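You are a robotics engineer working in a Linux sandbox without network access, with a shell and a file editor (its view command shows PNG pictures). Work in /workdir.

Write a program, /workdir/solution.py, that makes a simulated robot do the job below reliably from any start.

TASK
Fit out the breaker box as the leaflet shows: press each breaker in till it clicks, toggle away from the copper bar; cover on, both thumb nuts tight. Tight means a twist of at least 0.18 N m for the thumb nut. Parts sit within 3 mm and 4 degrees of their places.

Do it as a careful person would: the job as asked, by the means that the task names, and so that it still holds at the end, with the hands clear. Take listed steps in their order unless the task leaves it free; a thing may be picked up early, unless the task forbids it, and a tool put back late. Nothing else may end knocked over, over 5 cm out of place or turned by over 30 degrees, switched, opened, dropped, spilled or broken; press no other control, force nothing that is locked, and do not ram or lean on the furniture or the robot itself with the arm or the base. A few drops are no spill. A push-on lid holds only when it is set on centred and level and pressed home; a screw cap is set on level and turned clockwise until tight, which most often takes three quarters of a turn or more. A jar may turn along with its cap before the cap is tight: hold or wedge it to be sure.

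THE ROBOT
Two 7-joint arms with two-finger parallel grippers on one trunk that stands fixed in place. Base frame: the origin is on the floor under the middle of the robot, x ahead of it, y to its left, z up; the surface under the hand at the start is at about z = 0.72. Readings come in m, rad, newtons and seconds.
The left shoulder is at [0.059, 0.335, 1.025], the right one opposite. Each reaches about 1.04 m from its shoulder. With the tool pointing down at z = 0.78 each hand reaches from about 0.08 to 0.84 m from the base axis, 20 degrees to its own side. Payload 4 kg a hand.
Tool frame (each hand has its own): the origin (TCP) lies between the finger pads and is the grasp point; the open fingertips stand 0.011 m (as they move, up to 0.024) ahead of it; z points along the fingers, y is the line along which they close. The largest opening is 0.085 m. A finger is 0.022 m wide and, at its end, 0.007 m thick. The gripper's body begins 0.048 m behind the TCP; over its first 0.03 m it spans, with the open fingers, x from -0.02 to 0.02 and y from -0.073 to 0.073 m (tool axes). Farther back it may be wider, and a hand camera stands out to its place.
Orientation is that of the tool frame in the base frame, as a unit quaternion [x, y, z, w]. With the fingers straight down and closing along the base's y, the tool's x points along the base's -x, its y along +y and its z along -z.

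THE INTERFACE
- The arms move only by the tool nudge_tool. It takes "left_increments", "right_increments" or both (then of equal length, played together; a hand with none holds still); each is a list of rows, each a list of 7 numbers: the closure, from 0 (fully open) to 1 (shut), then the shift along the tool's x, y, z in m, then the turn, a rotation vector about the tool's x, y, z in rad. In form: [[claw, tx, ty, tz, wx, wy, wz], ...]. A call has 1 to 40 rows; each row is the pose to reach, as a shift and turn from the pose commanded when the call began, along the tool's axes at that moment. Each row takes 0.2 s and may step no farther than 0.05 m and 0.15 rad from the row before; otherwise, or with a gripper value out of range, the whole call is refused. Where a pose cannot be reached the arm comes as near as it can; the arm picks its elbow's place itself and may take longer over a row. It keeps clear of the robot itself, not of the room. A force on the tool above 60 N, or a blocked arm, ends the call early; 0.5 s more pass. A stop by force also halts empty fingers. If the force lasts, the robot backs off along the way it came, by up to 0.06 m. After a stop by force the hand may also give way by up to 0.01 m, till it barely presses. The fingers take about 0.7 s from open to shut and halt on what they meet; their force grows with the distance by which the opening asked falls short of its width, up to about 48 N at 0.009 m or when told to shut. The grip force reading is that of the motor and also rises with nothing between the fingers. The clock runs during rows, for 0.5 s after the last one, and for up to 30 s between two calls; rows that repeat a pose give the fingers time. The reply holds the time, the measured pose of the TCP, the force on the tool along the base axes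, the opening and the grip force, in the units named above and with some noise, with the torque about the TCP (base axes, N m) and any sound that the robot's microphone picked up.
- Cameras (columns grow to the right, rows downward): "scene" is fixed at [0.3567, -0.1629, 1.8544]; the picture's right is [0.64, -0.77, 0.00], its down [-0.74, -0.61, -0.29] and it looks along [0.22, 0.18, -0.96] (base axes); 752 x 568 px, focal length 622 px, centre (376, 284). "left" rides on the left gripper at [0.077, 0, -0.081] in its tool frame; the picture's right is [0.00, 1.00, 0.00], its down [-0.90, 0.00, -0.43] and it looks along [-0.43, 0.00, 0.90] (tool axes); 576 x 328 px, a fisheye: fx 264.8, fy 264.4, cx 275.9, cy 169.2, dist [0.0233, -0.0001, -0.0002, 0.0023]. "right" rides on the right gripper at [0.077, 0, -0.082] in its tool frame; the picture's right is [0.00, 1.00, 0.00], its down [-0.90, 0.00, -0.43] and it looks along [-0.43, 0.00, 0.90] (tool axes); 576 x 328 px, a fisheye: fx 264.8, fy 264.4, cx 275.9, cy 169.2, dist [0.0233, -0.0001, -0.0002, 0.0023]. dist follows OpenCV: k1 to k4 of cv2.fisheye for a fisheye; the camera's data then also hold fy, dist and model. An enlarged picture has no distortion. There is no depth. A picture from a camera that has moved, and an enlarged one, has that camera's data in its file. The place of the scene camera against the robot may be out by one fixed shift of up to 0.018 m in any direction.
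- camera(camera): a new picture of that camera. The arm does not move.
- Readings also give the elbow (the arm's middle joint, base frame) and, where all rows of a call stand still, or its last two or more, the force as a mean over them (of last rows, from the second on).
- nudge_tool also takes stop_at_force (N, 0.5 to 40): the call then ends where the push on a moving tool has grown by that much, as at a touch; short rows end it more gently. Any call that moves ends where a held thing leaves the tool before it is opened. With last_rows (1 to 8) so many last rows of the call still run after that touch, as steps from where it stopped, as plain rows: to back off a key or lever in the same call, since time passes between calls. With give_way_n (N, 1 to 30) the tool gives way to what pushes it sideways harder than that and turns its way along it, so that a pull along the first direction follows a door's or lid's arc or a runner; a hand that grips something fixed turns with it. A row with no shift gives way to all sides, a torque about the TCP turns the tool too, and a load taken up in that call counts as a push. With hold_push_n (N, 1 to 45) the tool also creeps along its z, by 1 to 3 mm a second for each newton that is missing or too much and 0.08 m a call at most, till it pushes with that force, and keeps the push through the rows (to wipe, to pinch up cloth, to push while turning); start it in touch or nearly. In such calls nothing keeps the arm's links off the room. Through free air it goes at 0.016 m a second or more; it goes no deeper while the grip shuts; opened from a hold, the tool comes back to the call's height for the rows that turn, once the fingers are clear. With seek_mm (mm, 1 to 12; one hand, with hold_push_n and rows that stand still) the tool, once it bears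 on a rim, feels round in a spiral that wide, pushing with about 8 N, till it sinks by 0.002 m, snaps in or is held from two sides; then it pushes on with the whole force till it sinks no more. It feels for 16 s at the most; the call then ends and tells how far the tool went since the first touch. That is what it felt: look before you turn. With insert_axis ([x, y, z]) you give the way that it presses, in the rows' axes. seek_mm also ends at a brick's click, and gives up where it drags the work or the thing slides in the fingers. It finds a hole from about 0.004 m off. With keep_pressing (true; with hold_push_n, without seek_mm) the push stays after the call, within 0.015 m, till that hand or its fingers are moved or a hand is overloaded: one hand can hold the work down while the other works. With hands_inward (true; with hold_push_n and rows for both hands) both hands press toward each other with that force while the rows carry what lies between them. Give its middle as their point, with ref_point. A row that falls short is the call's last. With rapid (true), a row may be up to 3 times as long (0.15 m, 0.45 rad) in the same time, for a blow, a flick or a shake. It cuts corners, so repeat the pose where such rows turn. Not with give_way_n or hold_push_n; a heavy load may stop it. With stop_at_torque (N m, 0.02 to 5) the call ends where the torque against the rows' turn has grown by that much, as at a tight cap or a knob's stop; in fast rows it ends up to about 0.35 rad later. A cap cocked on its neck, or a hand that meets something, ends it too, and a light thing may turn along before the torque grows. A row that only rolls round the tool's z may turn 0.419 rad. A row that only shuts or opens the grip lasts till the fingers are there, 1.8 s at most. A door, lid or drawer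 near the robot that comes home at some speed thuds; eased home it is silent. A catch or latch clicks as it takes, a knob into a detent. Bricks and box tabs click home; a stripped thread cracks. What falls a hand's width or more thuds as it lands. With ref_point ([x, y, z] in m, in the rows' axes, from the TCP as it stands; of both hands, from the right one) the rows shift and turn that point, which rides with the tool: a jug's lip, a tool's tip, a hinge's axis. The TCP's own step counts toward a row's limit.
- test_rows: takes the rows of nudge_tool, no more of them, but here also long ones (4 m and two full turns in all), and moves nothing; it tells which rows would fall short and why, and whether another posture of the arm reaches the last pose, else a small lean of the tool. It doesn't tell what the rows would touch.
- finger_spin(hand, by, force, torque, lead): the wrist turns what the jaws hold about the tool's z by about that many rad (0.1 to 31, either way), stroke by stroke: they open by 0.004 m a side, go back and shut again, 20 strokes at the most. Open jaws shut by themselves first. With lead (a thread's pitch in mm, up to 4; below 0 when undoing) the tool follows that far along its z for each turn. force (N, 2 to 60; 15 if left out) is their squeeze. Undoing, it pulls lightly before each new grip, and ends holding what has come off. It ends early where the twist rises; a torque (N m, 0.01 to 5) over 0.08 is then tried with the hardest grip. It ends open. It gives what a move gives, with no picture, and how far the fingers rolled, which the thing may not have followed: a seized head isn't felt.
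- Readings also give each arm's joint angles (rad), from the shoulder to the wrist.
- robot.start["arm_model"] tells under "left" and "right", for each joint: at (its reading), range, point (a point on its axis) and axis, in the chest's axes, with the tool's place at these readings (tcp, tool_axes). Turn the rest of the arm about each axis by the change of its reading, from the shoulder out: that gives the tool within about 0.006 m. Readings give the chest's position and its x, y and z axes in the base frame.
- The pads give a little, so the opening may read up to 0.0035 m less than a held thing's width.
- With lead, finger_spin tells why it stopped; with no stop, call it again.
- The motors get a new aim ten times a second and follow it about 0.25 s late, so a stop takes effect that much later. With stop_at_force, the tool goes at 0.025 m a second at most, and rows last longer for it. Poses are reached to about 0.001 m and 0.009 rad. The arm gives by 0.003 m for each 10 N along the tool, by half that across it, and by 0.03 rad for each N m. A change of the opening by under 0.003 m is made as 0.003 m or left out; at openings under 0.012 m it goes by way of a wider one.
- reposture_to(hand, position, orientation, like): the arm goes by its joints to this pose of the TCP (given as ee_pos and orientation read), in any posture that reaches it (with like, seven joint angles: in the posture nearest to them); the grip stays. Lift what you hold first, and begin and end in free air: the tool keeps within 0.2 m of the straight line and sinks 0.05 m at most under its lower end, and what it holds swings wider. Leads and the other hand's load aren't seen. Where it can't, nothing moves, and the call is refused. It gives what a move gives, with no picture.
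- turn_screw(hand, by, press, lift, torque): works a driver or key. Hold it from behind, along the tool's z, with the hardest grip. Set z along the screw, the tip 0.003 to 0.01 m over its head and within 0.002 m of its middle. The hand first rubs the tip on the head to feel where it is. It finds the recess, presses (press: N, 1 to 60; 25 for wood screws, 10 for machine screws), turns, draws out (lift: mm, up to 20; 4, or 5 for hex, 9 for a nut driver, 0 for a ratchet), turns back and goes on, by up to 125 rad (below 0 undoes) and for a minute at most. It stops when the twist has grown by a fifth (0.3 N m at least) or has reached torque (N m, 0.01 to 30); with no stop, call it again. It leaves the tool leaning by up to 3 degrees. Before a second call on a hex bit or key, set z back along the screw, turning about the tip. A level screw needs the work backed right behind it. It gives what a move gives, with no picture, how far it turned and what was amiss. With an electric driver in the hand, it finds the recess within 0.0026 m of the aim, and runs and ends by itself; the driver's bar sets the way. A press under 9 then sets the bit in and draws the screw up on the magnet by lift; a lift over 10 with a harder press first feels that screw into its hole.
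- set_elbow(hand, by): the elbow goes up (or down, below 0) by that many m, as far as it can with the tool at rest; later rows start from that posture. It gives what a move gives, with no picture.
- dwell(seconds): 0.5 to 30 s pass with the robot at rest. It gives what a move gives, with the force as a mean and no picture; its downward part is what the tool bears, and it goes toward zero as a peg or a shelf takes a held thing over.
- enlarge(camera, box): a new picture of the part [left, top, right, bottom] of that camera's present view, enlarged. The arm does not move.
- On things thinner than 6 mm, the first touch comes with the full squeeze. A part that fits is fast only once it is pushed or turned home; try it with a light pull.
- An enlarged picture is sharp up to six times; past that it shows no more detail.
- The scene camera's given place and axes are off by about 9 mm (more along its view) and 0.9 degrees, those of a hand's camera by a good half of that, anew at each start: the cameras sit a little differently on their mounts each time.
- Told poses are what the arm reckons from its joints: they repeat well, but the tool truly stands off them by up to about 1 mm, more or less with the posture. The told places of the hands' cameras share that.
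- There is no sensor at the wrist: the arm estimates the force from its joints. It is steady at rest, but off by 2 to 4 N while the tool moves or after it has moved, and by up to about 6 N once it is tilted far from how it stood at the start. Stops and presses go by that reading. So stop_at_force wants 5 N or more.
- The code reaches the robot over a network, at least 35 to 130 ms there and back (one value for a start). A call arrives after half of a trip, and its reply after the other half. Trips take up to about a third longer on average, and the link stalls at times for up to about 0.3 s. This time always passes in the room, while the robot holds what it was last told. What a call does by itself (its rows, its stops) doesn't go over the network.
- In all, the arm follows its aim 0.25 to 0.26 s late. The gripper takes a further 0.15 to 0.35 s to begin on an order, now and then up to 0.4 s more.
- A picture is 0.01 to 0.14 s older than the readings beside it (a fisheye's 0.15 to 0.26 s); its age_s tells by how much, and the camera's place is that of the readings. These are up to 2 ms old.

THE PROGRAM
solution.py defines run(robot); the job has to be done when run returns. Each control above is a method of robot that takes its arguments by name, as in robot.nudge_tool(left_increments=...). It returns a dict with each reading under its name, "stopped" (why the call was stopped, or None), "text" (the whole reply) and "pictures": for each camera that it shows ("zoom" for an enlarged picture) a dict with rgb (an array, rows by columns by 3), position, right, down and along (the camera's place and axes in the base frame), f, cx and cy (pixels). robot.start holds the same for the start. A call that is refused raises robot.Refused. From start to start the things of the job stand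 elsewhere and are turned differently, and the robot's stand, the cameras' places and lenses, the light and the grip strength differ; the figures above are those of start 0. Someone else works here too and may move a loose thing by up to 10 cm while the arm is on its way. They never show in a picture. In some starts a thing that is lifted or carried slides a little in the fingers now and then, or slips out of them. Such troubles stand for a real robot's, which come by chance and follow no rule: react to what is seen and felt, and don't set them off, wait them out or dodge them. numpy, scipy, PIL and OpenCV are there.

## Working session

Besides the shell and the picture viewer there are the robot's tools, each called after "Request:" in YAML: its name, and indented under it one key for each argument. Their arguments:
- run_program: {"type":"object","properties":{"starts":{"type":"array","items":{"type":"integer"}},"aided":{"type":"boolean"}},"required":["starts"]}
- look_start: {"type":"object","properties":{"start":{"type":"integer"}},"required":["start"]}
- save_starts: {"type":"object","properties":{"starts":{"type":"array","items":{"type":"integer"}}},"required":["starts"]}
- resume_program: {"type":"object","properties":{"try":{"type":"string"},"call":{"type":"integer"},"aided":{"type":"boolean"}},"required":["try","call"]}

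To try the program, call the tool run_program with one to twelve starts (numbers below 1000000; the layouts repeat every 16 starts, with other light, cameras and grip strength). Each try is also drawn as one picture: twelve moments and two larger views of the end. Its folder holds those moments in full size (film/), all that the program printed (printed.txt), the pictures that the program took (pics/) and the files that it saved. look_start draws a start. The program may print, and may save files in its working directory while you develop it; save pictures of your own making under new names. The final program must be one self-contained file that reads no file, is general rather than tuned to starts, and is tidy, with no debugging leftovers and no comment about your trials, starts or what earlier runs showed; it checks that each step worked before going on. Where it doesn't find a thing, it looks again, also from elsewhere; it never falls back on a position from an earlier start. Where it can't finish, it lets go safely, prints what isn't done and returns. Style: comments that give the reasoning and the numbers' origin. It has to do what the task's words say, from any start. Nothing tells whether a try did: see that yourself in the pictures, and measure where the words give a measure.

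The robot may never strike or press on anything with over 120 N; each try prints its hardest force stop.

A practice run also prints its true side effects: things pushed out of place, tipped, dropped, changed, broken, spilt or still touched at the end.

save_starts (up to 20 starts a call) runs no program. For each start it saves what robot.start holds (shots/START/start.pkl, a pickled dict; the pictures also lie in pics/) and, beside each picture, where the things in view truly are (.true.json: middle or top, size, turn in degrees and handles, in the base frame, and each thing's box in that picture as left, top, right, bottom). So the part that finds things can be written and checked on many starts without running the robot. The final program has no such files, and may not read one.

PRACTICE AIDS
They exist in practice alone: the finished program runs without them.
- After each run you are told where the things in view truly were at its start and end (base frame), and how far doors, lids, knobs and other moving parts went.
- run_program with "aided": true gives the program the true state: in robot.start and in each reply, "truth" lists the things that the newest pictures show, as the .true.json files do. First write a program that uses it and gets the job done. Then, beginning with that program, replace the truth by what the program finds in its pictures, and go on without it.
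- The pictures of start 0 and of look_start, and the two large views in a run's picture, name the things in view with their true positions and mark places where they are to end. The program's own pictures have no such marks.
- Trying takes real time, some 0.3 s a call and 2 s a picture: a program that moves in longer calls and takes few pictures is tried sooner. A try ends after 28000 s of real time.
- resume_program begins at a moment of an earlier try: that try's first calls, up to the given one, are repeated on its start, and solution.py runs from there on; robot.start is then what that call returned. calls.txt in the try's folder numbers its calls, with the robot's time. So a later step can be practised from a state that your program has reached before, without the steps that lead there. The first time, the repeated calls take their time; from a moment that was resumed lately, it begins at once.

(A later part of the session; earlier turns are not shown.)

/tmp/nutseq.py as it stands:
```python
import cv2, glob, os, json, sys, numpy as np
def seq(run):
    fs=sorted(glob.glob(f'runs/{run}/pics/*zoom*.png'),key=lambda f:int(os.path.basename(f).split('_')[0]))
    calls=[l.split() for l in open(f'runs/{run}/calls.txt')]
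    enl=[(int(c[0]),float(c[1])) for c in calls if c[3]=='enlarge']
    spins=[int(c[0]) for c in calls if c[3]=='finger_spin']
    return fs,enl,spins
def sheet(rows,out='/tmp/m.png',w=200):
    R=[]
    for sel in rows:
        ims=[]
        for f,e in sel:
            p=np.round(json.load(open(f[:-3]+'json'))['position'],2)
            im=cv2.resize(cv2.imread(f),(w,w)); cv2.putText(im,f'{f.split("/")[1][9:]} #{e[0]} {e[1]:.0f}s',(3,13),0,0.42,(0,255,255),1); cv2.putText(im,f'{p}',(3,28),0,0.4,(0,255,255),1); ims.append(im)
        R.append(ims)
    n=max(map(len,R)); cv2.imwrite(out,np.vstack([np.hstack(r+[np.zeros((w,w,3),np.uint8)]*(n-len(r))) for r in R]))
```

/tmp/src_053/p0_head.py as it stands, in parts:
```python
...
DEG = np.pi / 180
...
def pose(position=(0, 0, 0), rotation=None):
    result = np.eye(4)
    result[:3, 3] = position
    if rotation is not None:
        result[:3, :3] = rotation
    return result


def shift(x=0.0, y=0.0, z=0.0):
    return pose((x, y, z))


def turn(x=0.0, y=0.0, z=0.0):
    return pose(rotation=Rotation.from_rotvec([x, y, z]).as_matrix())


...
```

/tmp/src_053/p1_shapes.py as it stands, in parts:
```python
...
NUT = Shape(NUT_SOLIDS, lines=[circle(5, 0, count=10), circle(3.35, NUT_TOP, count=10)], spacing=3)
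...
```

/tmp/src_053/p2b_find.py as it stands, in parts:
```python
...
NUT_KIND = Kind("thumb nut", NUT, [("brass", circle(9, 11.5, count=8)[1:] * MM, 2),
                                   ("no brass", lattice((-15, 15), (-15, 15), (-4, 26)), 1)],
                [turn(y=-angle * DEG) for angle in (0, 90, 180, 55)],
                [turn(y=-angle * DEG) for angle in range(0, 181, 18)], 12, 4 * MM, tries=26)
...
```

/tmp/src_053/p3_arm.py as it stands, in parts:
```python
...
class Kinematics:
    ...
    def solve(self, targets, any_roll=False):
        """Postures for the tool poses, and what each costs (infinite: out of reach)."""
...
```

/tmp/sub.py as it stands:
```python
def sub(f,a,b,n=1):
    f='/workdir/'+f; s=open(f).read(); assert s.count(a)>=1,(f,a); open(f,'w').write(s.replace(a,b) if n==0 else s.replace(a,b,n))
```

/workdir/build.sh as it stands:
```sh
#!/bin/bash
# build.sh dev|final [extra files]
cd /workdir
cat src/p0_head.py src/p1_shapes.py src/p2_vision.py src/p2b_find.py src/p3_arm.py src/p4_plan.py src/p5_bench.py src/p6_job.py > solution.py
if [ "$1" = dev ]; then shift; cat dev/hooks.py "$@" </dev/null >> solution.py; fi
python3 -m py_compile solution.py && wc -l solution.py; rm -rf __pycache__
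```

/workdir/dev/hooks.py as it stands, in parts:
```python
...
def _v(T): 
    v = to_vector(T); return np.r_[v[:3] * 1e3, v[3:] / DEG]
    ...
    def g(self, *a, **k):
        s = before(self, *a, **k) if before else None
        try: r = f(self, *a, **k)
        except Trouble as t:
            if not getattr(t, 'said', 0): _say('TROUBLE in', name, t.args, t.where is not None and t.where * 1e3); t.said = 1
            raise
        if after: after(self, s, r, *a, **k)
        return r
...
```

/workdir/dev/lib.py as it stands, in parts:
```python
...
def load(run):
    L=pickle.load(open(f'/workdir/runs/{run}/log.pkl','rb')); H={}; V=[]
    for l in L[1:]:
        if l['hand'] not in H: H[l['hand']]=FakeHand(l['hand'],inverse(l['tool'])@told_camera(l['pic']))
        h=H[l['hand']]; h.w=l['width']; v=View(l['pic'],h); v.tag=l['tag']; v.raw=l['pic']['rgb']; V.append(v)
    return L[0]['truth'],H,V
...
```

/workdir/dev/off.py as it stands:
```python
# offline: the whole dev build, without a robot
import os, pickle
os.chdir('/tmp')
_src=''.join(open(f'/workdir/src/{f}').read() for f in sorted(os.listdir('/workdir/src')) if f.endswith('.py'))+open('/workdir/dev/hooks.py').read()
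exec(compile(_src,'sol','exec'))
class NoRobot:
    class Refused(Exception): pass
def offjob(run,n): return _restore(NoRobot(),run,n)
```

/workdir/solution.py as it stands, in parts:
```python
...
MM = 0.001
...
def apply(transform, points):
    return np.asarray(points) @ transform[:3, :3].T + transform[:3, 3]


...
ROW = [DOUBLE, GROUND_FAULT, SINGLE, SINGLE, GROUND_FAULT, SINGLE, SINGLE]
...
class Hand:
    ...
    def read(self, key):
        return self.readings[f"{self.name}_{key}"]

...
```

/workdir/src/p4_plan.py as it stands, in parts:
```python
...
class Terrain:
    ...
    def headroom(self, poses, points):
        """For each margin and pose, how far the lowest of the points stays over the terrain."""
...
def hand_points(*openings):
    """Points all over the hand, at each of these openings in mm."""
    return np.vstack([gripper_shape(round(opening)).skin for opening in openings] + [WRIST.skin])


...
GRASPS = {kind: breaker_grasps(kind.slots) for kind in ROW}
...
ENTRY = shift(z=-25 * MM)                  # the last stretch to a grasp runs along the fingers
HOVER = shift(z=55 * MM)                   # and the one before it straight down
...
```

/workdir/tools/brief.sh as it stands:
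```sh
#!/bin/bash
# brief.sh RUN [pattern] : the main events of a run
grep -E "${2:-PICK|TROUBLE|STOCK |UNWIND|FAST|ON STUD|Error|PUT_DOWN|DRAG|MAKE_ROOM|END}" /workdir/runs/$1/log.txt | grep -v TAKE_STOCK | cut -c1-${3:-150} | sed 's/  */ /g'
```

View /tmp/m.png

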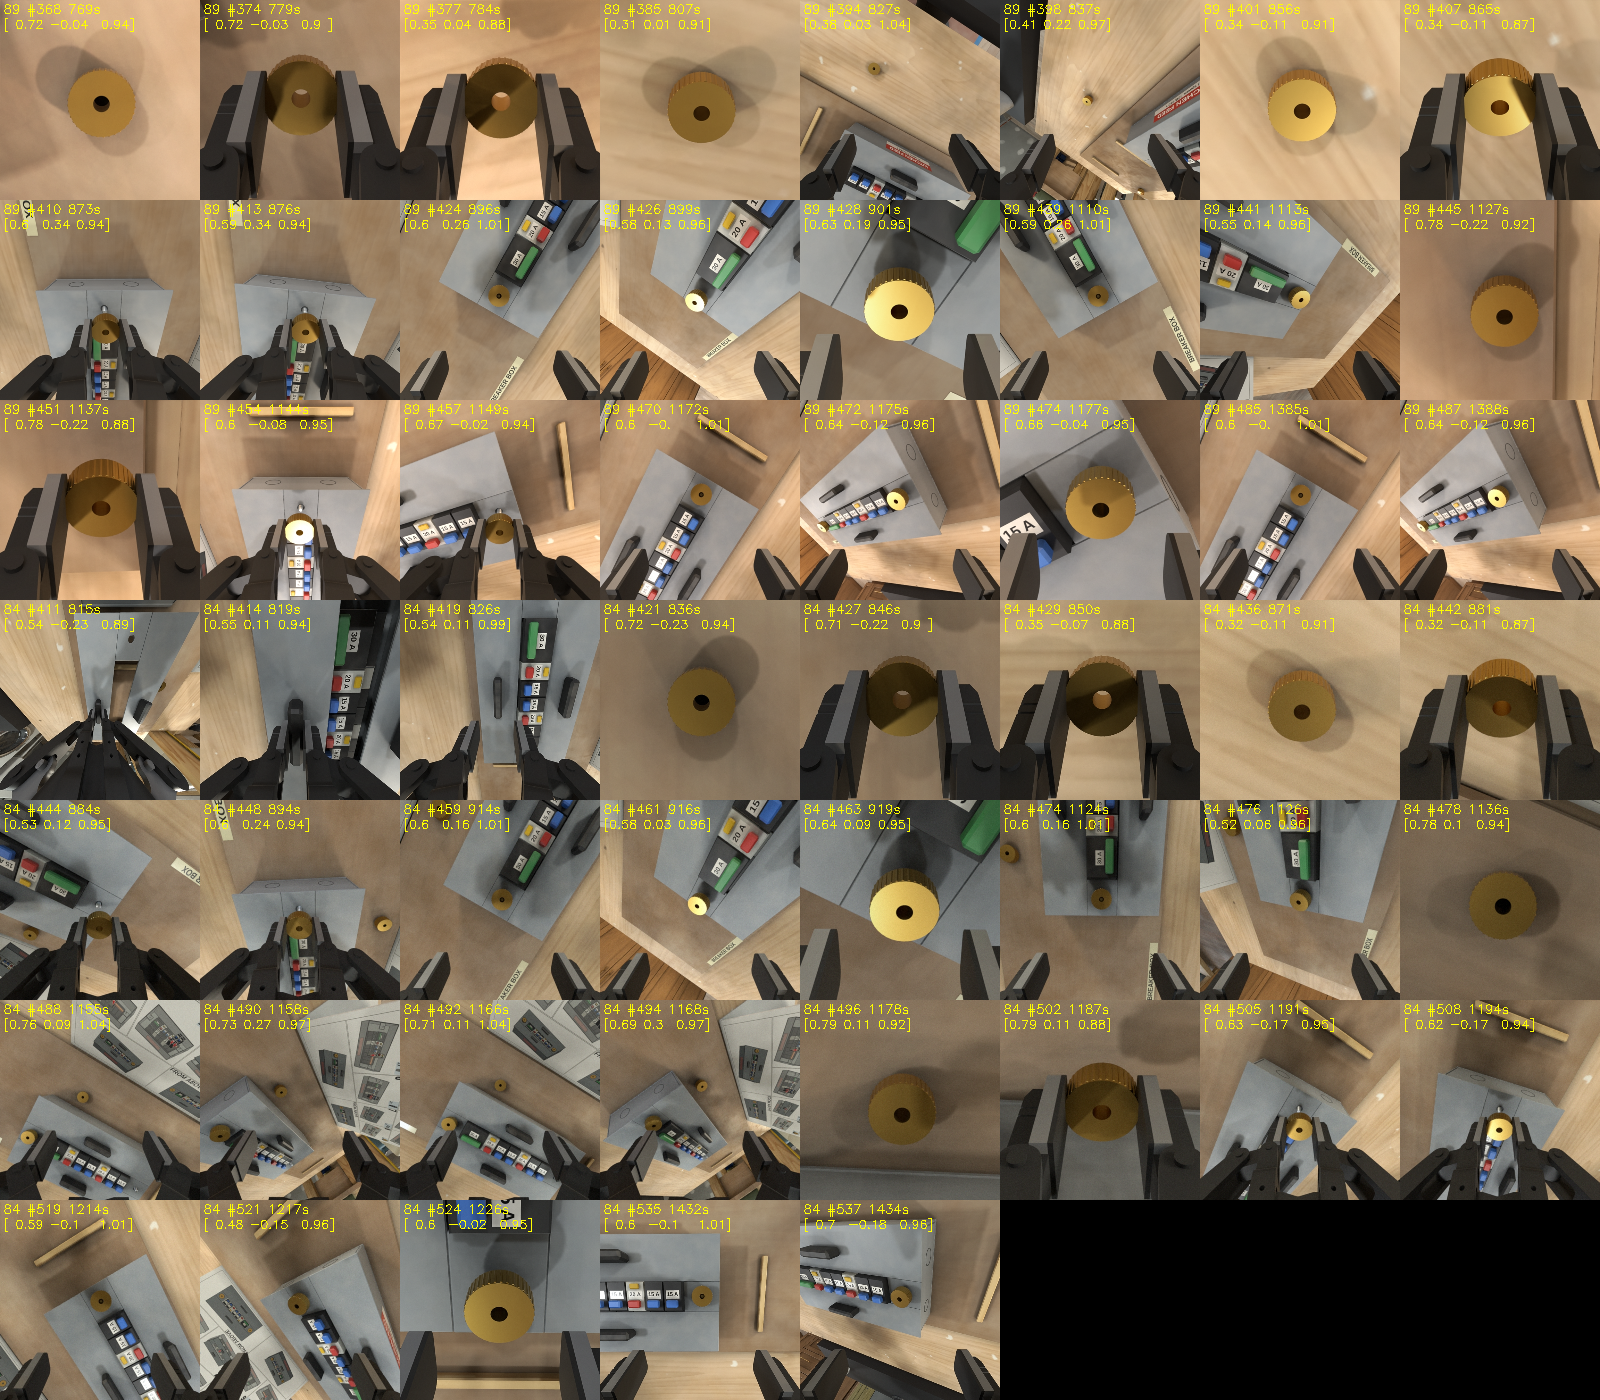

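```bash
cd /workdir && for g in '02[0-9]' '03[0-9]' 040 041 042 046 053; do echo "$g: runs $(ls -d runs/${g}_* | wc -l), nut slips $(cat runs/${g}_*/printed.txt | grep -c 'thumb nut slipped'), runs with a nut never found again $(grep -l 'Not done.*nut' runs/${g}_*/printed.txt | xargs -r grep -l 'no thumb nut' | wc -l)"; done; sed -n 78,92p src/p5_bench.py
```

```text
02[0-9]: runs 26, nut slips 11, runs with a nut never found again 0
03[0-9]: runs 24, nut slips 0, runs with a nut never found again 0
040: runs 12, nut slips 3, runs with a nut never found again 0
041: runs 12, nut slips 8, runs with a nut never found again 0
042: runs 12, nut slips 3, runs with a nut never found again 0
046: runs 1, nut slips 1, runs with a nut never found again 0
053: runs 12, nut slips 7, runs with a nut never found again 1
            if attempt < 2:
                self.unwind(hand)
        raise Trouble(f"the {hand.name} hand does not get to {target[:3, 3].round(2)}")

    def way(self, hand, target):
        if hand.is_at(target, 15 * MM, 10 * DEG):
            return np.array([hand.commanded, target])
        terrain, points = self.terrain(), hand_points(round(hand.read("grip_width") / MM), OPEN / MM)
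        clearance = 25 * MM
        if hand.load:                      # it may slide down by a pad's length, 37.5 mm, and still be held
            points, clearance = np.vstack([points, apply(hand.hold, hand.load.shape.skin)]), 40 * MM
        ways = (lifted(way, terrain, points, clearance) for way in ways_to(hand, target))
        return next((way for way in ways if can_follow(hand, way)), None)

    def unwind(self, hand):
```

```bash
cd /workdir && python3 - <<'E'
exec(open('/tmp/sub.py').read())
sub('src/p5_bench.py','''        clearance = 25 * MM
        if hand.load:                      # it may slide down by a pad's length, 37.5 mm, and still be held
            points, clearance = np.vstack([points, apply(hand.hold, hand.load.shape.skin)]), 40 * MM
''','''        if hand.load:
            points = np.vstack([points, apply(hand.hold, hand.load.shape.skin)])
        # A breaker may slide down by a pad's length, 37.5 mm, and still be held. The other
        # parts are gripped by 21 mm at most, and go low so that they would not fall far.
        clearance = 40 * MM if hand.load and hand.load.kind in ROW else 25 * MM
''')
E
./build.sh final; awk 'length>120' solution.py; diff /tmp/final_053.py solution.py; cp solution.py /tmp/final_054.py; rm -rf /tmp/src_054; cp -r src /tmp/src_054
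```

```text
2216 solution.py
1320,1322c1320,1324
<         clearance = 25 * MM
<         if hand.load:                      # it may slide down by a pad's length, 37.5 mm, and still be held
<             points, clearance = np.vstack([points, apply(hand.hold, hand.load.shape.skin)]), 40 * MM
---
>         if hand.load:
>             points = np.vstack([points, apply(hand.hold, hand.load.shape.skin)])
>         # A breaker may slide down by a pad's length, 37.5 mm, and still be held. The other
>         # parts are gripped by 21 mm at most, and go low so that they would not fall far.
>         clearance = 40 * MM if hand.load and hand.load.kind in ROW else 25 * MM
```

Request:
run_program:
  starts: [96,97,98,99,101,102,103,104,106,107,109,111]

```text
start 96: the program ran to its end; ended at 1493 s after 512 calls; force stops 0; side effects: none; picture: runs/054_start96/film.png
truly, at the start (base frame, m): breaker cover middle [0.595, -0.41, 0.753], turned -90.0 degrees; double breaker middle [0.626, 0.137, 0.757], turned -20.0 degrees; ground-fault breaker middle [0.463, 0.212, 0.741], turned 180.0 degrees; single breaker middle [0.745, 0.367, 0.744], turned 78.0 degrees; single breaker middle [0.477, 0.316, 0.744], turned -180.0 degrees; ground-fault breaker middle [0.771, 0.129, 0.744], turned 164.0 degrees; single breaker middle [0.628, 0.385, 0.741], turned 90.0 degrees; single breaker middle [0.821, 0.196, 0.74], turned 0.0 degrees; thumb nut middle [0.729, -0.378, 0.74], turned -161.0 degrees; thumb nut middle [0.745, -0.248, 0.74], turned 116.0 degrees; breaker box middle [0.595, -0.07, 0.771], turned -90.0 degrees; breaker box kit board middle [0.64, -0.11, 0.73], turned -90.0 degrees; breaker box leaflet middle [0.902, -0.11, 0.853], turned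 -90.0 degrees
truly, at the end (base frame, m): breaker cover middle [0.596, -0.069, 0.811], turned -90.0 degrees; double breaker middle [0.596, 0.007, 0.782], turned -90.0 degrees; ground-fault breaker middle [0.596, -0.032, 0.782], turned -90.0 degrees; single breaker middle [0.596, -0.133, 0.782], turned -90.0 degrees; single breaker middle [0.596, -0.057, 0.782], turned -90.0 degrees; ground-fault breaker middle [0.596, -0.108, 0.782], turned -90.0 degrees; single breaker middle [0.596, -0.082, 0.782], turned -90.0 degrees; single breaker middle [0.596, -0.159, 0.782], turned -90.0 degrees; thumb nut middle [0.596, 0.059, 0.809], turned 4.0 degrees; thumb nut middle [0.596, -0.199, 0.809], turned 123.0 degrees
Trouble: the thumb nut does not get tight.
Done.

start 97: the program ran to its end; ended at 1429 s after 516 calls; force stops 0; side effects: none; picture: runs/054_start97/film.png
truly, at the start (base frame, m): breaker cover middle [0.595, -0.26, 0.753], turned -90.0 degrees; double breaker middle [0.829, 0.301, 0.751], turned -5.0 degrees; ground-fault breaker middle [0.541, 0.533, 0.742], turned 90.0 degrees; single breaker middle [0.74, 0.491, 0.744], turned 162.0 degrees; single breaker middle [0.744, 0.29, 0.744], turned 122.0 degrees; ground-fault breaker middle [0.683, 0.404, 0.744], turned 92.0 degrees; single breaker middle [0.648, 0.328, 0.744], turned 128.0 degrees; single breaker middle [0.459, 0.257, 0.74], turned -180.0 degrees; thumb nut middle [0.734, -0.071, 0.74], turned -94.0 degrees; thumb nut middle [0.765, -0.21, 0.74], turned 83.0 degrees; breaker box middle [0.595, 0.08, 0.771], turned -90.0 degrees; breaker box kit board middle [0.639, 0.04, 0.73], turned -90.0 degrees
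truly, at the end (base frame, m): breaker cover middle [0.596, 0.079, 0.811], turned -90.0 degrees; double breaker middle [0.595, 0.156, 0.782], turned -90.0 degrees; ground-fault breaker middle [0.595, 0.042, 0.782], turned -90.0 degrees; single breaker middle [0.595, 0.016, 0.782], turned -90.0 degrees; single breaker middle [0.595, 0.067, 0.782], turned -90.0 degrees; ground-fault breaker middle [0.595, 0.118, 0.782], turned -90.0 degrees; single breaker middle [0.595, 0.092, 0.782], turned -90.0 degrees; single breaker middle [0.595, -0.009, 0.782], turned -90.0 degrees; thumb nut middle [0.595, -0.049, 0.809], turned 156.0 degrees; thumb nut middle [0.595, 0.209, 0.809], turned -111.0 degrees
Done.

start 98: the program ran to its end; ended at 1327 s after 448 calls; force stops 0; side effects: none; picture: runs/054_start98/film.png
truly, at the start (base frame, m): breaker cover middle [0.645, -0.41, 0.753], turned -90.0 degrees; double breaker middle [0.749, 0.408, 0.751], turned 90.0 degrees; ground-fault breaker middle [0.591, 0.388, 0.741], turned 90.0 degrees; single breaker middle [0.619, 0.245, 0.744], turned 168.0 degrees; single breaker middle [0.525, 0.262, 0.744], turned -180.0 degrees; ground-fault breaker middle [0.681, 0.285, 0.744], turned 3.0 degrees; single breaker middle [0.764, 0.286, 0.744], turned 18.0 degrees; single breaker middle [0.77, 0.124, 0.744], turned 86.0 degrees; thumb nut middle [0.816, -0.266, 0.74], turned 176.0 degrees; thumb nut middle [0.762, -0.331, 0.74], turned 179.0 degrees; breaker box middle [0.645, -0.07, 0.771], turned -90.0 degrees; breaker box kit board middle [0.69, -0.11, 0.73], turned -90.0 degrees
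truly, at the end (base frame, m): breaker cover middle [0.646, -0.07, 0.811], turned -90.0 degrees; double breaker middle [0.646, 0.007, 0.782], turned -90.0 degrees; ground-fault breaker middle [0.646, -0.107, 0.782], turned -91.0 degrees; single breaker middle [0.646, -0.133, 0.782], turned -90.0 degrees; single breaker middle [0.646, -0.056, 0.782], turned -90.0 degrees; ground-fault breaker middle [0.646, -0.031, 0.782], turned -90.0 degrees; single breaker middle [0.646, -0.082, 0.782], turned -90.0 degrees; single breaker middle [0.646, -0.158, 0.782], turned -90.0 degrees; thumb nut middle [0.646, -0.198, 0.809], turned -136.0 degrees; thumb nut middle [0.647, 0.06, 0.809], turned 22.0 degrees
Done.

start 99: the program ran to its end; ended at 2199 s after 863 calls; force stops 0; side effects: none; picture: runs/054_start99/film.png
truly, at the start (base frame, m): breaker cover middle [0.595, -0.31, 0.753], turned -90.0 degrees; double breaker middle [0.759, 0.465, 0.757], turned 125.0 degrees; ground-fault breaker middle [0.631, 0.477, 0.743], turned 90.0 degrees; single breaker middle [0.525, 0.24, 0.744], turned -39.0 degrees; single breaker middle [0.698, 0.289, 0.744], turned -141.0 degrees; ground-fault breaker middle [0.66, 0.228, 0.744], turned -89.0 degrees; single breaker middle [0.551, 0.369, 0.744], turned -58.0 degrees; single breaker middle [0.658, 0.387, 0.744], turned -88.0 degrees; thumb nut middle [0.758, -0.385, 0.74], turned 0.0 degrees; thumb nut middle [0.816, -0.35, 0.733], turned -86.0 degrees; breaker box middle [0.595, 0.03, 0.771], turned -90.0 degrees; breaker box kit board middle [0.64, -0.01, 0.73], turned -90.0 degrees; breaker box leaflet middle [0.903, -0.01, 0.853], turned -90.0 degrees
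truly, at the end (base frame, m): breaker cover middle [0.596, 0.03, 0.811], turned -90.0 degrees; double breaker middle [0.596, 0.106, 0.782], turned -90.0 degrees; ground-fault breaker middle [0.596, 0.068, 0.782], turned -90.0 degrees; single breaker middle [0.596, -0.059, 0.782], turned -90.0 degrees; single breaker middle [0.596, -0.033, 0.782], turned -90.0 degrees; ground-fault breaker middle [0.596, -0.008, 0.782], turned -90.0 degrees; single breaker middle [0.596, 0.018, 0.782], turned -90.0 degrees; single breaker middle [0.596, 0.043, 0.782], turned -90.0 degrees; thumb nut middle [0.596, 0.159, 0.809], turned -11.0 degrees; thumb nut middle [0.596, -0.099, 0.809], turned -103.0 degrees
Trouble: the single breaker slipped in the left hand.
Trouble: the single breaker slipped in the left hand.
Trouble: the grip on the single breaker is 10 mm wide.
Trouble: the thumb nut slipped in the right hand.
Trouble: the thumb nut does not take the thread.
Trouble: the fingers do not get round the thumb nut.
Trouble: the thumb nut is not on its stud.
Trouble: the thumb nut is not on its stud.
Trouble: the thumb nut is not on its stud.
Done.

start 101: the program ran to its end; ended at 1348 s after 470 calls; force stops 0; side effects: none; picture: runs/054_start101/film.png
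truly, at the start (base frame, m): breaker cover middle [0.595, -0.36, 0.753], turned -90.0 degrees; double breaker middle [0.725, 0.408, 0.757], turned 85.0 degrees; ground-fault breaker middle [0.519, 0.286, 0.744], turned 85.0 degrees; single breaker middle [0.461, 0.167, 0.74], turned 180.0 degrees; single breaker middle [0.618, 0.421, 0.744], turned 86.0 degrees; ground-fault breaker middle [0.785, 0.207, 0.744], turned -3.0 degrees; single breaker middle [0.501, 0.364, 0.744], turned 9.0 degrees; single breaker middle [0.686, 0.198, 0.744], turned 48.0 degrees; thumb nut middle [0.719, -0.158, 0.74], turned -60.0 degrees; thumb nut middle [0.796, -0.38, 0.74], turned 65.0 degrees; breaker box middle [0.595, -0.02, 0.771], turned -90.0 degrees; breaker box kit board middle [0.64, -0.06, 0.73], turned -90.0 degrees
truly, at the end (base frame, m): breaker cover middle [0.595, -0.02, 0.811], turned -90.0 degrees; double breaker middle [0.596, 0.056, 0.782], turned -90.0 degrees; ground-fault breaker middle [0.596, -0.058, 0.782], turned -90.0 degrees; single breaker middle [0.596, -0.083, 0.782], turned -90.0 degrees; single breaker middle [0.596, -0.007, 0.782], turned -90.0 degrees; ground-fault breaker middle [0.596, 0.018, 0.782], turned -90.0 degrees; single breaker middle [0.596, -0.033, 0.782], turned -90.0 degrees; single breaker middle [0.596, -0.109, 0.782], turned -90.0 degrees; thumb nut middle [0.596, 0.109, 0.809], turned -4.0 degrees; thumb nut middle [0.596, -0.149, 0.809], turned -44.0 degrees
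Trouble: the fingers met something on their way to the single breaker.
Trouble: the grip on the thumb nut is 0 mm wide.
Done.

start 102: the program ran to its end; ended at 1498 s after 538 calls; force stops 0; side effects: none; picture: runs/054_start102/film.png
truly, at the start (base frame, m): breaker cover middle [0.595, -0.41, 0.753], turned -90.0 degrees; double breaker middle [0.461, 0.335, 0.754], turned -180.0 degrees; ground-fault breaker middle [0.587, 0.39, 0.74], turned 90.0 degrees; single breaker middle [0.461, 0.171, 0.741], turned -180.0 degrees; single breaker middle [0.714, 0.121, 0.744], turned 40.0 degrees; ground-fault breaker middle [0.722, 0.038, 0.744], turned -23.0 degrees; single breaker middle [0.706, 0.392, 0.74], turned 90.0 degrees; single breaker middle [0.793, 0.169, 0.744], turned -13.0 degrees; thumb nut middle [0.765, -0.476, 0.74], turned 45.0 degrees; thumb nut middle [0.724, -0.219, 0.74], turned 41.0 degrees; breaker box middle [0.595, -0.07, 0.771], turned -90.0 degrees; breaker box kit board middle [0.64, -0.11, 0.73], turned -90.0 degrees
truly, at the end (base frame, m): breaker cover middle [0.595, -0.071, 0.811], turned -90.0 degrees; double breaker middle [0.596, 0.007, 0.782], turned -90.0 degrees; ground-fault breaker middle [0.596, -0.031, 0.782], turned -90.0 degrees; single breaker middle [0.596, -0.082, 0.782], turned -90.0 degrees; single breaker middle [0.596, -0.133, 0.782], turned -90.0 degrees; ground-fault breaker middle [0.596, -0.108, 0.782], turned -90.0 degrees; single breaker middle [0.596, -0.057, 0.782], turned -90.0 degrees; single breaker middle [0.596, -0.158, 0.782], turned -90.0 degrees; thumb nut middle [0.596, -0.198, 0.809], turned -2.0 degrees; thumb nut middle [0.596, 0.06, 0.809], turned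 -34.0 degrees
Trouble: the box is not where it was.
Done.

start 103: the program ran to its end; ended at 1715 s after 603 calls; force stops 0; side effects: none; picture: runs/054_start103/film.png
truly, at the start (base frame, m): breaker cover middle [0.645, -0.31, 0.753], turned -90.0 degrees; double breaker middle [0.734, 0.47, 0.757], turned 97.0 degrees; ground-fault breaker middle [0.682, 0.29, 0.744], turned 4.0 degrees; single breaker middle [0.784, 0.13, 0.744], turned -158.0 degrees; single breaker middle [0.613, 0.476, 0.743], turned 90.0 degrees; ground-fault breaker middle [0.759, 0.377, 0.744], turned -127.0 degrees; single breaker middle [0.555, 0.399, 0.744], turned -117.0 degrees; single breaker middle [0.852, 0.348, 0.744], turned -18.0 degrees; thumb nut middle [0.781, -0.392, 0.74], turned 101.0 degrees; thumb nut middle [0.767, -0.339, 0.74], turned 90.0 degrees; breaker box middle [0.645, 0.03, 0.771], turned -90.0 degrees; breaker box kit board middle [0.69, -0.01, 0.73], turned -90.0 degrees
truly, at the end (base frame, m): breaker cover middle [0.647, 0.031, 0.811], turned -90.0 degrees; double breaker middle [0.646, 0.107, 0.782], turned -90.0 degrees; ground-fault breaker middle [0.646, 0.069, 0.782], turned -90.0 degrees; single breaker middle [0.646, -0.058, 0.782], turned -90.0 degrees; single breaker middle [0.646, 0.018, 0.782], turned -90.0 degrees; ground-fault breaker middle [0.646, -0.008, 0.782], turned -90.0 degrees; single breaker middle [0.646, 0.043, 0.782], turned -90.0 degrees; single breaker middle [0.646, -0.033, 0.782], turned -90.0 degrees; thumb nut middle [0.646, -0.099, 0.809], turned 103.0 degrees; thumb nut middle [0.646, 0.159, 0.809], turned 35.0 degrees
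Trouble: the grip on the double breaker is 0 mm wide.
Trouble: the ground-fault breaker slipped in the right hand.
Trouble: the thumb nut slipped in the right hand.
Trouble: the thumb nut slipped in the right hand.
Done.

start 104: the program ran to its end; ended at 1850 s after 672 calls; force stops 0; side effects: none; picture: runs/054_start104/film.png
truly, at the start (base frame, m): breaker cover middle [0.595, -0.31, 0.753], turned -90.0 degrees; double breaker middle [0.748, 0.414, 0.757], turned 44.0 degrees; ground-fault breaker middle [0.743, 0.333, 0.744], turned -42.0 degrees; single breaker middle [0.731, 0.094, 0.744], turned 179.0 degrees; single breaker middle [0.462, 0.302, 0.741], turned -180.0 degrees; ground-fault breaker middle [0.736, 0.19, 0.744], turned 137.0 degrees; single breaker middle [0.639, 0.446, 0.744], turned -25.0 degrees; single breaker middle [0.737, -0.02, 0.744], turned -135.0 degrees; thumb nut middle [0.793, -0.318, 0.74], turned 94.0 degrees; thumb nut middle [0.721, -0.24, 0.74], turned -15.0 degrees; breaker box middle [0.595, 0.03, 0.771], turned -90.0 degrees; breaker box kit board middle [0.64, -0.01, 0.73], turned -90.0 degrees
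truly, at the end (base frame, m): breaker cover middle [0.596, 0.029, 0.811], turned -90.0 degrees; double breaker middle [0.596, 0.106, 0.782], turned -90.0 degrees; ground-fault breaker middle [0.596, 0.068, 0.782], turned -90.0 degrees; single breaker middle [0.596, -0.033, 0.782], turned -90.0 degrees; single breaker middle [0.596, 0.043, 0.782], turned -90.0 degrees; ground-fault breaker middle [0.596, -0.008, 0.782], turned -90.0 degrees; single breaker middle [0.596, 0.017, 0.782], turned -90.0 degrees; single breaker middle [0.596, -0.059, 0.782], turned -90.0 degrees; thumb nut middle [0.595, 0.159, 0.809], turned 132.0 degrees; thumb nut middle [0.596, -0.099, 0.809], turned -98.0 degrees
Trouble: the ground-fault breaker slipped in the right hand.
Trouble: the single breaker slipped in the left hand.
Trouble: the single breaker slipped in the right hand.
Trouble: the thumb nut slipped in the right hand.
Trouble: the thumb nut slipped in the left hand.
Trouble: the thumb nut slipped in the left hand.
Done.

start 106: the program ran to its end; ended at 1748 s after 620 calls; force stops 0; side effects: none; picture: runs/054_start106/film.png
truly, at the start (base frame, m): breaker cover middle [0.595, -0.41, 0.753], turned -90.0 degrees; double breaker middle [0.725, 0.357, 0.757], turned -16.0 degrees; ground-fault breaker middle [0.466, 0.22, 0.742], turned 180.0 degrees; single breaker middle [0.591, 0.228, 0.744], turned 92.0 degrees; single breaker middle [0.653, 0.394, 0.74], turned 90.0 degrees; ground-fault breaker middle [0.83, 0.205, 0.739], turned 0.0 degrees; single breaker middle [0.524, 0.341, 0.744], turned 108.0 degrees; single breaker middle [0.601, 0.131, 0.744], turned 172.0 degrees; thumb nut middle [0.795, -0.385, 0.74], turned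 14.0 degrees; thumb nut middle [0.722, -0.21, 0.74], turned -36.0 degrees; breaker box middle [0.595, -0.07, 0.771], turned -90.0 degrees; breaker box kit board middle [0.64, -0.11, 0.73], turned -90.0 degrees
truly, at the end (base frame, m): breaker cover middle [0.596, -0.069, 0.811], turned -90.0 degrees; double breaker middle [0.595, 0.007, 0.782], turned -90.0 degrees; ground-fault breaker middle [0.596, -0.031, 0.782], turned -90.0 degrees; single breaker middle [0.596, -0.057, 0.782], turned -90.0 degrees; single breaker middle [0.596, -0.133, 0.782], turned -90.0 degrees; ground-fault breaker middle [0.596, -0.108, 0.782], turned -90.0 degrees; single breaker middle [0.596, -0.082, 0.782], turned -90.0 degrees; single breaker middle [0.596, -0.158, 0.782], turned -90.0 degrees; thumb nut middle [0.596, -0.198, 0.809], turned -25.0 degrees; thumb nut middle [0.595, 0.06, 0.809], turned 24.0 degrees
Trouble: the ground-fault breaker slipped in the right hand.
Trouble: the single breaker slipped in the left hand.
Trouble: the single breaker slipped in the right hand.
Done.

start 107: the program ran to its end; ended at 1545 s after 562 calls; force stops 0; side effects: none; picture: runs/054_start107/film.png
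truly, at the start (base frame, m): breaker cover middle [0.595, -0.41, 0.753], turned -90.0 degrees; double breaker middle [0.769, 0.34, 0.757], turned -150.0 degrees; ground-fault breaker middle [0.6, 0.215, 0.744], turned 177.0 degrees; single breaker middle [0.831, 0.188, 0.739], turned 0.0 degrees; single breaker middle [0.603, 0.396, 0.739], turned 90.0 degrees; ground-fault breaker middle [0.651, 0.121, 0.744], turned 84.0 degrees; single breaker middle [0.732, 0.228, 0.744], turned -99.0 degrees; single breaker middle [0.731, -0.127, 0.744], turned 157.0 degrees; thumb nut middle [0.746, -0.213, 0.74], turned -70.0 degrees; thumb nut middle [0.767, -0.435, 0.74], turned 95.0 degrees; breaker box middle [0.595, -0.07, 0.771], turned -90.0 degrees; breaker box kit board middle [0.64, -0.11, 0.73], turned -90.0 degrees
truly, at the end (base frame, m): breaker cover middle [0.595, -0.07, 0.811], turned -90.0 degrees; double breaker middle [0.596, 0.007, 0.782], turned -90.0 degrees; ground-fault breaker middle [0.596, -0.031, 0.782], turned -90.0 degrees; single breaker middle [0.596, -0.133, 0.782], turned -90.0 degrees; single breaker middle [0.596, -0.082, 0.782], turned -90.0 degrees; ground-fault breaker middle [0.596, -0.108, 0.782], turned -90.0 degrees; single breaker middle [0.596, -0.057, 0.782], turned -90.0 degrees; single breaker middle [0.596, -0.158, 0.782], turned -90.0 degrees; thumb nut middle [0.596, 0.059, 0.809], turned 139.0 degrees; thumb nut middle [0.596, -0.199, 0.809], turned 38.0 degrees
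Trouble: the fingers met something on their way to the single breaker.
Done.

start 109: the program ran to its end; ended at 1610 s after 605 calls; force stops 0; side effects: none; picture: runs/054_start109/film.png
truly, at the start (base frame, m): breaker cover middle [0.595, -0.41, 0.753], turned -90.0 degrees; double breaker middle [0.692, 0.252, 0.757], turned 26.0 degrees; ground-fault breaker middle [0.604, 0.188, 0.744], turned -152.0 degrees; single breaker middle [0.628, 0.39, 0.74], turned 90.0 degrees; single breaker middle [0.661, 0.125, 0.744], turned -95.0 degrees; ground-fault breaker middle [0.461, 0.083, 0.74], turned -180.0 degrees; single breaker middle [0.458, 0.204, 0.739], turned -180.0 degrees; single breaker middle [0.8, 0.178, 0.744], turned 0.0 degrees; thumb nut middle [0.75, -0.223, 0.74], turned 164.0 degrees; thumb nut middle [0.811, -0.384, 0.733], turned -147.0 degrees; breaker box middle [0.595, -0.07, 0.771], turned -90.0 degrees; breaker box kit board middle [0.64, -0.11, 0.73], turned -90.0 degrees
truly, at the end (base frame, m): breaker cover middle [0.596, -0.069, 0.811], turned -90.0 degrees; double breaker middle [0.596, 0.007, 0.782], turned -90.0 degrees; ground-fault breaker middle [0.596, -0.108, 0.782], turned -90.0 degrees; single breaker middle [0.596, -0.082, 0.782], turned -90.0 degrees; single breaker middle [0.596, -0.057, 0.782], turned -90.0 degrees; ground-fault breaker middle [0.596, -0.031, 0.782], turned -90.0 degrees; single breaker middle [0.596, -0.133, 0.782], turned -90.0 degrees; single breaker middle [0.596, -0.158, 0.782], turned -91.0 degrees; thumb nut middle [0.596, 0.06, 0.809], turned -14.0 degrees; thumb nut middle [0.818, -0.391, 0.728], turned -65.0 degrees
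Trouble: the double breaker slipped in the left hand.
Trouble: the single breaker slipped in the left hand.
Trouble: the ground-fault breaker slipped in the left hand.
Trouble: no hand gets at the thumb nut.
Trouble: no hand gets at the thumb nut.
Trouble: no hand gets at the thumb nut.
Trouble: no hand gets at the thumb nut.
Trouble: no hand gets at the thumb nut.
Trouble: no hand gets at the thumb nut.
Trouble: no hand gets at the thumb nut.
Trouble: no hand gets at the thumb nut.
Trouble: no hand gets at the thumb nut.
Trouble: no hand gets at the thumb nut.
Trouble: no hand gets at the thumb nut.
Trouble: no hand gets at the thumb nut.
Trouble: no hand gets at the thumb nut.
Trouble: no hand gets at the thumb nut.
Not done: the right thumb nut

start 111: the program ran to its end; ended at 1302 s after 449 calls; force stops 0; side effects: none; picture: runs/054_start111/film.png
truly, at the start (base frame, m): breaker cover middle [0.595, -0.36, 0.753], turned -90.0 degrees; double breaker middle [0.703, 0.394, 0.757], turned -177.0 degrees; ground-fault breaker middle [0.494, 0.213, 0.744], turned 105.0 degrees; single breaker middle [0.624, 0.28, 0.744], turned 78.0 degrees; single breaker middle [0.568, 0.395, 0.744], turned -51.0 degrees; ground-fault breaker middle [0.768, 0.228, 0.744], turned 3.0 degrees; single breaker middle [0.762, 0.396, 0.769], turned -169.0 degrees; single breaker middle [0.756, -0.123, 0.744], turned 14.0 degrees; thumb nut middle [0.765, -0.431, 0.74], turned -167.0 degrees; thumb nut middle [0.78, -0.383, 0.74], turned -111.0 degrees; breaker box middle [0.595, -0.02, 0.771], turned -90.0 degrees; breaker box kit board middle [0.64, -0.06, 0.73], turned -90.0 degrees
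truly, at the end (base frame, m): breaker cover middle [0.595, -0.019, 0.811], turned -90.0 degrees; double breaker middle [0.596, 0.057, 0.782], turned -90.0 degrees; ground-fault breaker middle [0.596, 0.019, 0.782], turned -90.0 degrees; single breaker middle [0.596, -0.032, 0.782], turned -90.0 degrees; single breaker middle [0.596, -0.082, 0.782], turned -90.0 degrees; ground-fault breaker middle [0.596, -0.057, 0.782], turned -90.0 degrees; single breaker middle [0.596, -0.006, 0.782], turned -90.0 degrees; single breaker middle [0.596, -0.108, 0.782], turned -90.0 degrees; thumb nut middle [0.596, 0.11, 0.809], turned -130.0 degrees; thumb nut middle [0.595, -0.148, 0.809], turned -119.0 degrees
Trouble: the thumb nut does not get tight.
Done.
```

```bash
cd /workdir && python3 - <<'E'
exec(open('/tmp/nutseq.py').read())
rows=[]
fs,enl,spins=seq('054_start109'); print(spins)
k=next(i for i,e in enumerate(enl) if e[0]>spins[-1])
a=list(zip(fs,enl))[k+1:k+11]
rows+=[a[:5],a[5:]]
fs,enl,spins=seq('053_start93'); print(spins)
k=next(i for i,e in enumerate(enl) if e[0]>spins[4])
a=list(zip(fs,enl))[k+1:k+11]
rows+=[a[:5],a[5:]]
sheet(rows,w=330)
E
ls runs | grep -E "start(13|29|45|61|77|93|109|730013)$"
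```

```text
[492, 493, 494, 495, 496]
[468, 469, 470, 471, 472, 579, 580, 581, 582, 583]
010_start29
011_start29
025_start45
040_start61
041_start77
042_start730013
053_start93
054_start109
```

View /tmp/m.png

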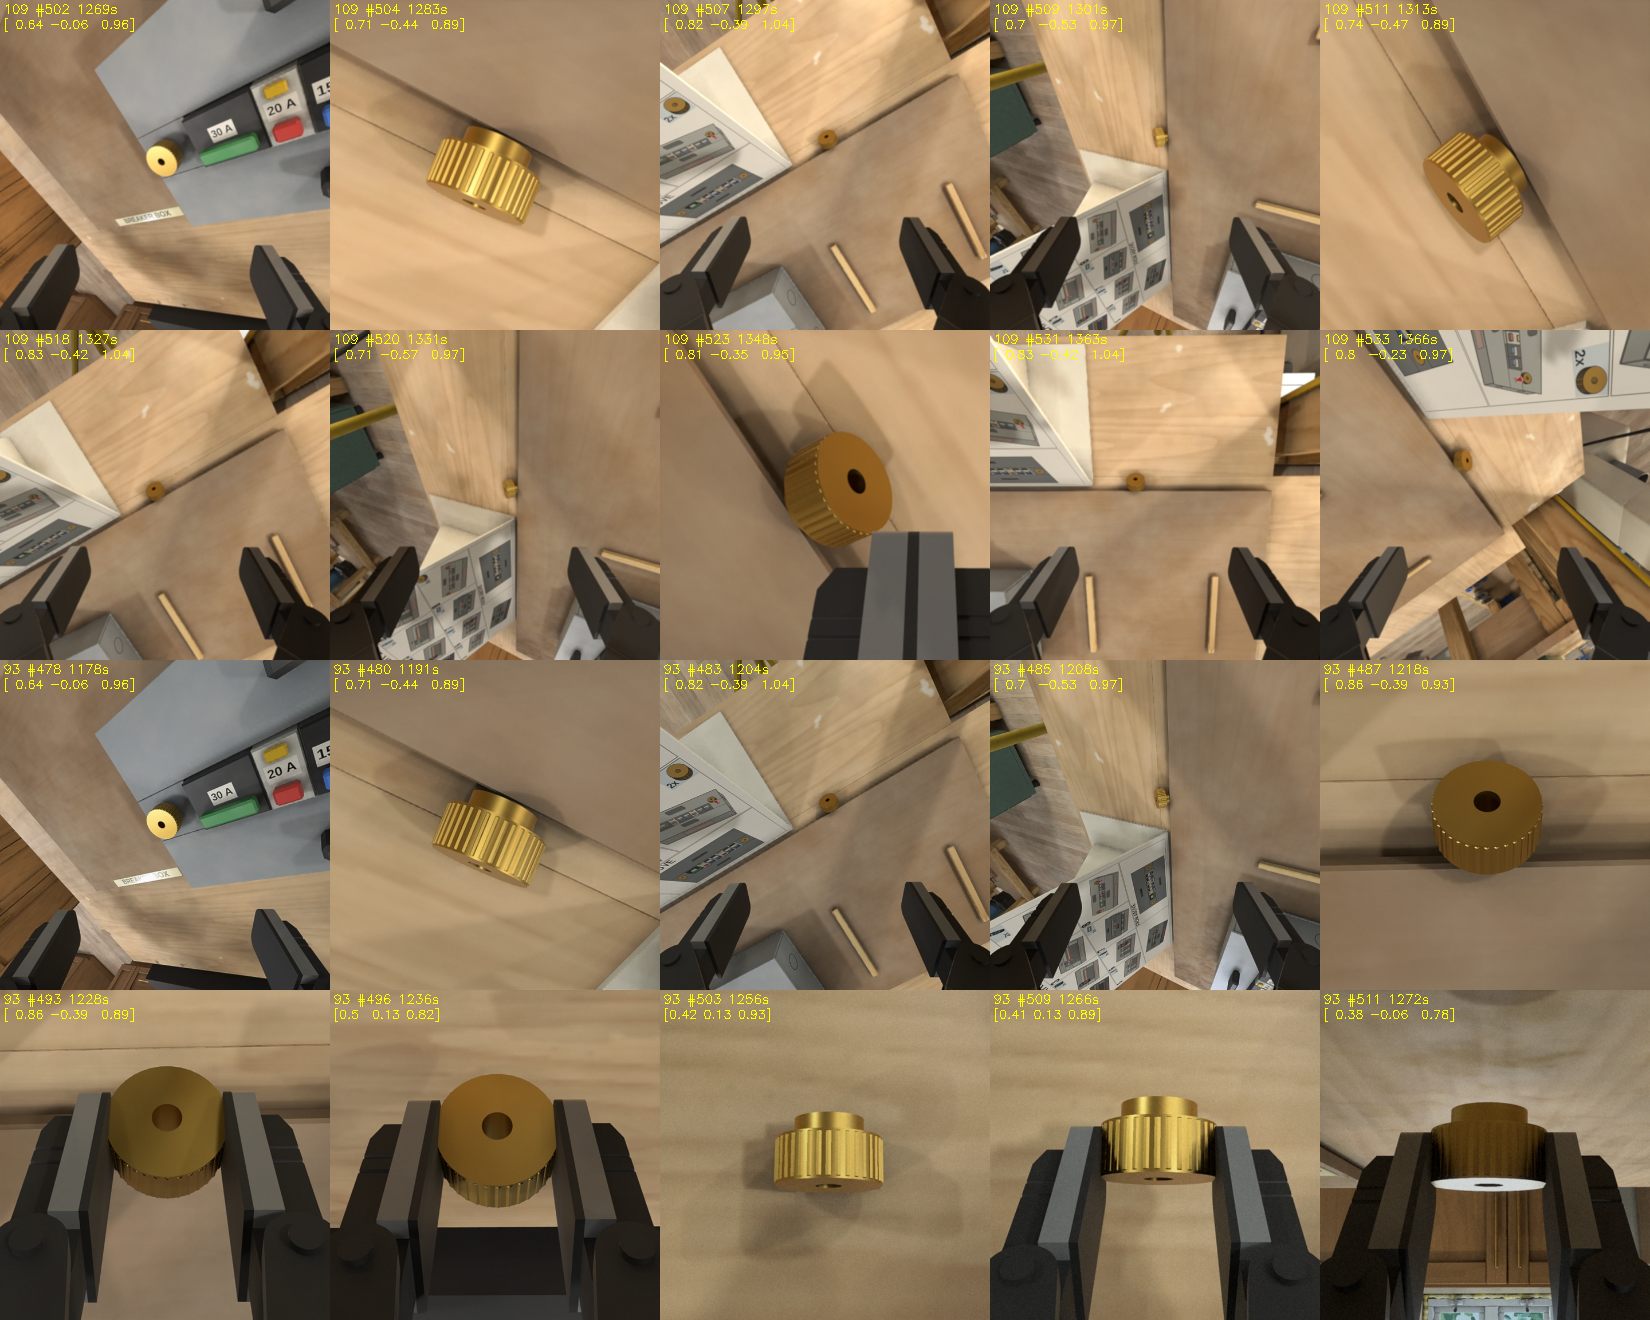

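```bash
cd /workdir && tools/brief.sh 040_start61 'SNAP|FIXTURES|PICK right thumb|PICK left thumb' 170 | tail -14; cat > dev/nutreach.py <<'E'
exec(open('/workdir/dev/off.py').read())
S=pickle.load(open('/workdir/runs/040_start61/snaps.pkl','rb'))
n=max(k for k in S if isinstance(k,int) and len(S[k]['wanted'])==1 and not any(h['load'] for h in S[k]['hands']))
job=offjob('040_start61',n)
nut=[t for t in job.loose if t.kind is NUT_KIND][0]
print(n,'nut',nut.middle*1e3,'axis',nut.pose[:3,2]*100,'board',_v(job.board.pose),'leaflet',_v(job.fixed[2].pose),job.table)
E
cat > /tmp/a.py <<'E'
exec(open('/workdir/dev/nutreach.py').read())
def report(place):
    terrain=job.terrain(nut); G=GRASPS[NUT_KIND]
    yaw=np.arctan2(place[2,1],place[2,0]); place=place@turn(z=yaw)
    tools=np.array([place@g.tool for g in G])
    down=tools[:,2,2]<-np.cos(63*DEG)
    room=np.array([min(terrain.headroom([t@s],hand_points(g.width,g.opening))[0,0] for s in (np.eye(4),shift(z=-12*MM),ENTRY)) if d else -1 for t,g,d in zip(tools,G,down)])
    reach=np.isfinite(np.maximum(job.hands[1].kinematics.solve(tools)[1],job.hands[1].kinematics.solve(HOVER@tools@ENTRY)[1]))
    print('down',down.sum(),'room',(room>0.3*MM).sum(),'reach',(reach&down).sum(),'both',((room>0.3*MM)&reach).sum(),'best rooms of reachable',np.sort(room[reach&down])[::-1][:6]*1e3)
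report(nut.pose)
for dx in (-3,-2,-1,0,2,4,7):
    print(dx,end=' '); report(shift(dx*MM)@nut.pose)
rest=NUT_KIND.rests[3]
for yaw in range(0,360,45):
    p=turn(z=yaw*DEG)@rest; p=shift(*(np.array([0.818,-0.391,0])-apply(p,NUT.middle)*[1,1,0]))@shift(z=job.table)@p
    print('cone',yaw,p[:3,2]*100,end=' '); report(p)
E
python3 /tmp/a.py
```

```text
 722.4 SNAP 340 fetched
 739.2 SNAP 349 the single breaker in place 7
 825.3 SNAP 390 fetched
 844.4 SNAP 400 the cover
 868.2 SNAP 414 fetched
 875.1 SNAP 419 the left thumb nut
 875.1 PICK right thumb nut [ 750.3 -222.6 740.2] tilt 0 width 26 final True fwd [ 0. 0. -1.] tooltilt 0
 905.2 SNAP 432 fetched
 1141.2 SNAP 463 the right thumb nut
 1171.5 SNAP 471 the right thumb nut
 1188.0 PICK right thumb nut [ 810.6 -387. 733.6] tilt 50 width 26 final False fwd [-0.9 -0. -0.3] tooltilt 20
 1218.6 PICK left thumb nut [384.8 129.8 733.4] tilt 90 width 26 final False fwd [-0.7 -0. -0.7] tooltilt 45
 1254.6 PICK right thumb nut [384.8 69.8 728.2] tilt 0 width 26 final True fwd [ 0. 0. -1.] tooltilt 0
 1283.3 SNAP 514 fetched
471 nut [ 811.1 -387.   732.5] axis [81.4  8.9 57.4] board [ 640.  -110.   719.6    0.     0.   -89.9] leaflet [ 810.3 -110.9  719.7   -0.    -0.   -89.9] 0.719665070492177
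down 96 room 2 reach 12 both 0 best rooms of reachable [ -1.7  -3.6  -5.2  -5.2 -15.4 -16. ]
-3 down 96 room 3 reach 12 both 0 best rooms of reachable [ -1.7  -3.6  -5.2  -5.2 -11.5 -16. ]
-2 down 96 room 3 reach 12 both 0 best rooms of reachable [ -1.7  -3.6  -5.2  -5.2 -11.5 -16. ]
-1 down 96 room 2 reach 12 both 0 best rooms of reachable [ -1.7  -3.6  -5.2  -5.2 -15.4 -16. ]
0 down 96 room 2 reach 12 both 0 best rooms of reachable [ -1.7  -3.6  -5.2  -5.2 -15.4 -16. ]
2 down 96 room 6 reach 12 both 1 best rooms of reachable [  3.8  -1.7  -5.2  -5.2 -16.  -16. ]
4 down 96 room 8 reach 12 both 1 best rooms of reachable [  8.3  -5.2  -5.2  -5.6 -16.  -16. ]
7 down 96 room 8 reach 11 both 1 best rooms of reachable [  8.3  -5.2  -5.2 -13.3 -13.3 -13.4]
cone 0 [-81.9   0.   57.4] down 96 room 13 reach 12 both 2 best rooms of reachable [  5.9   5.6 -10.7 -13.  -13.  -17.6]
cone 45 [-57.9 -57.9  57.4] down 96 room 2 reach 29 both 0 best rooms of reachable [-1.9 -1.9 -3.7 -3.7 -4.2 -4.2]
cone 90 [ -0.  -81.9  57.4] down 96 room 4 reach 20 both 0 best rooms of reachable [ -3.6  -5.7  -5.7 -10.  -10.  -10.7]
cone 135 [ 57.9 -57.9  57.4] down 96 room 6 reach 14 both 0 best rooms of reachable [-3.2 -3.2 -6.8 -6.8 -7.6 -9.3]
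cone 180 [81.9 -0.  57.4] down 96 room 13 reach 15 both 1 best rooms of reachable [  8.7  -4.8  -4.8  -4.8  -4.8 -14.8]
cone 225 [57.9 57.9 57.4] down 96 room 4 reach 14 both 0 best rooms of reachable [ -3.2  -3.2  -6.8  -6.8  -9.3 -13.2]
cone 270 [ 0.  81.9 57.4] down 96 room 2 reach 24 both 0 best rooms of reachable [ -3.6  -3.6  -5.7  -5.7 -10.  -10. ]
cone 315 [-57.9  57.9  57.4] down 96 room 4 reach 31 both 0 best rooms of reachable [-1.9 -1.9 -4.1 -4.1 -6.7 -6.7]
```

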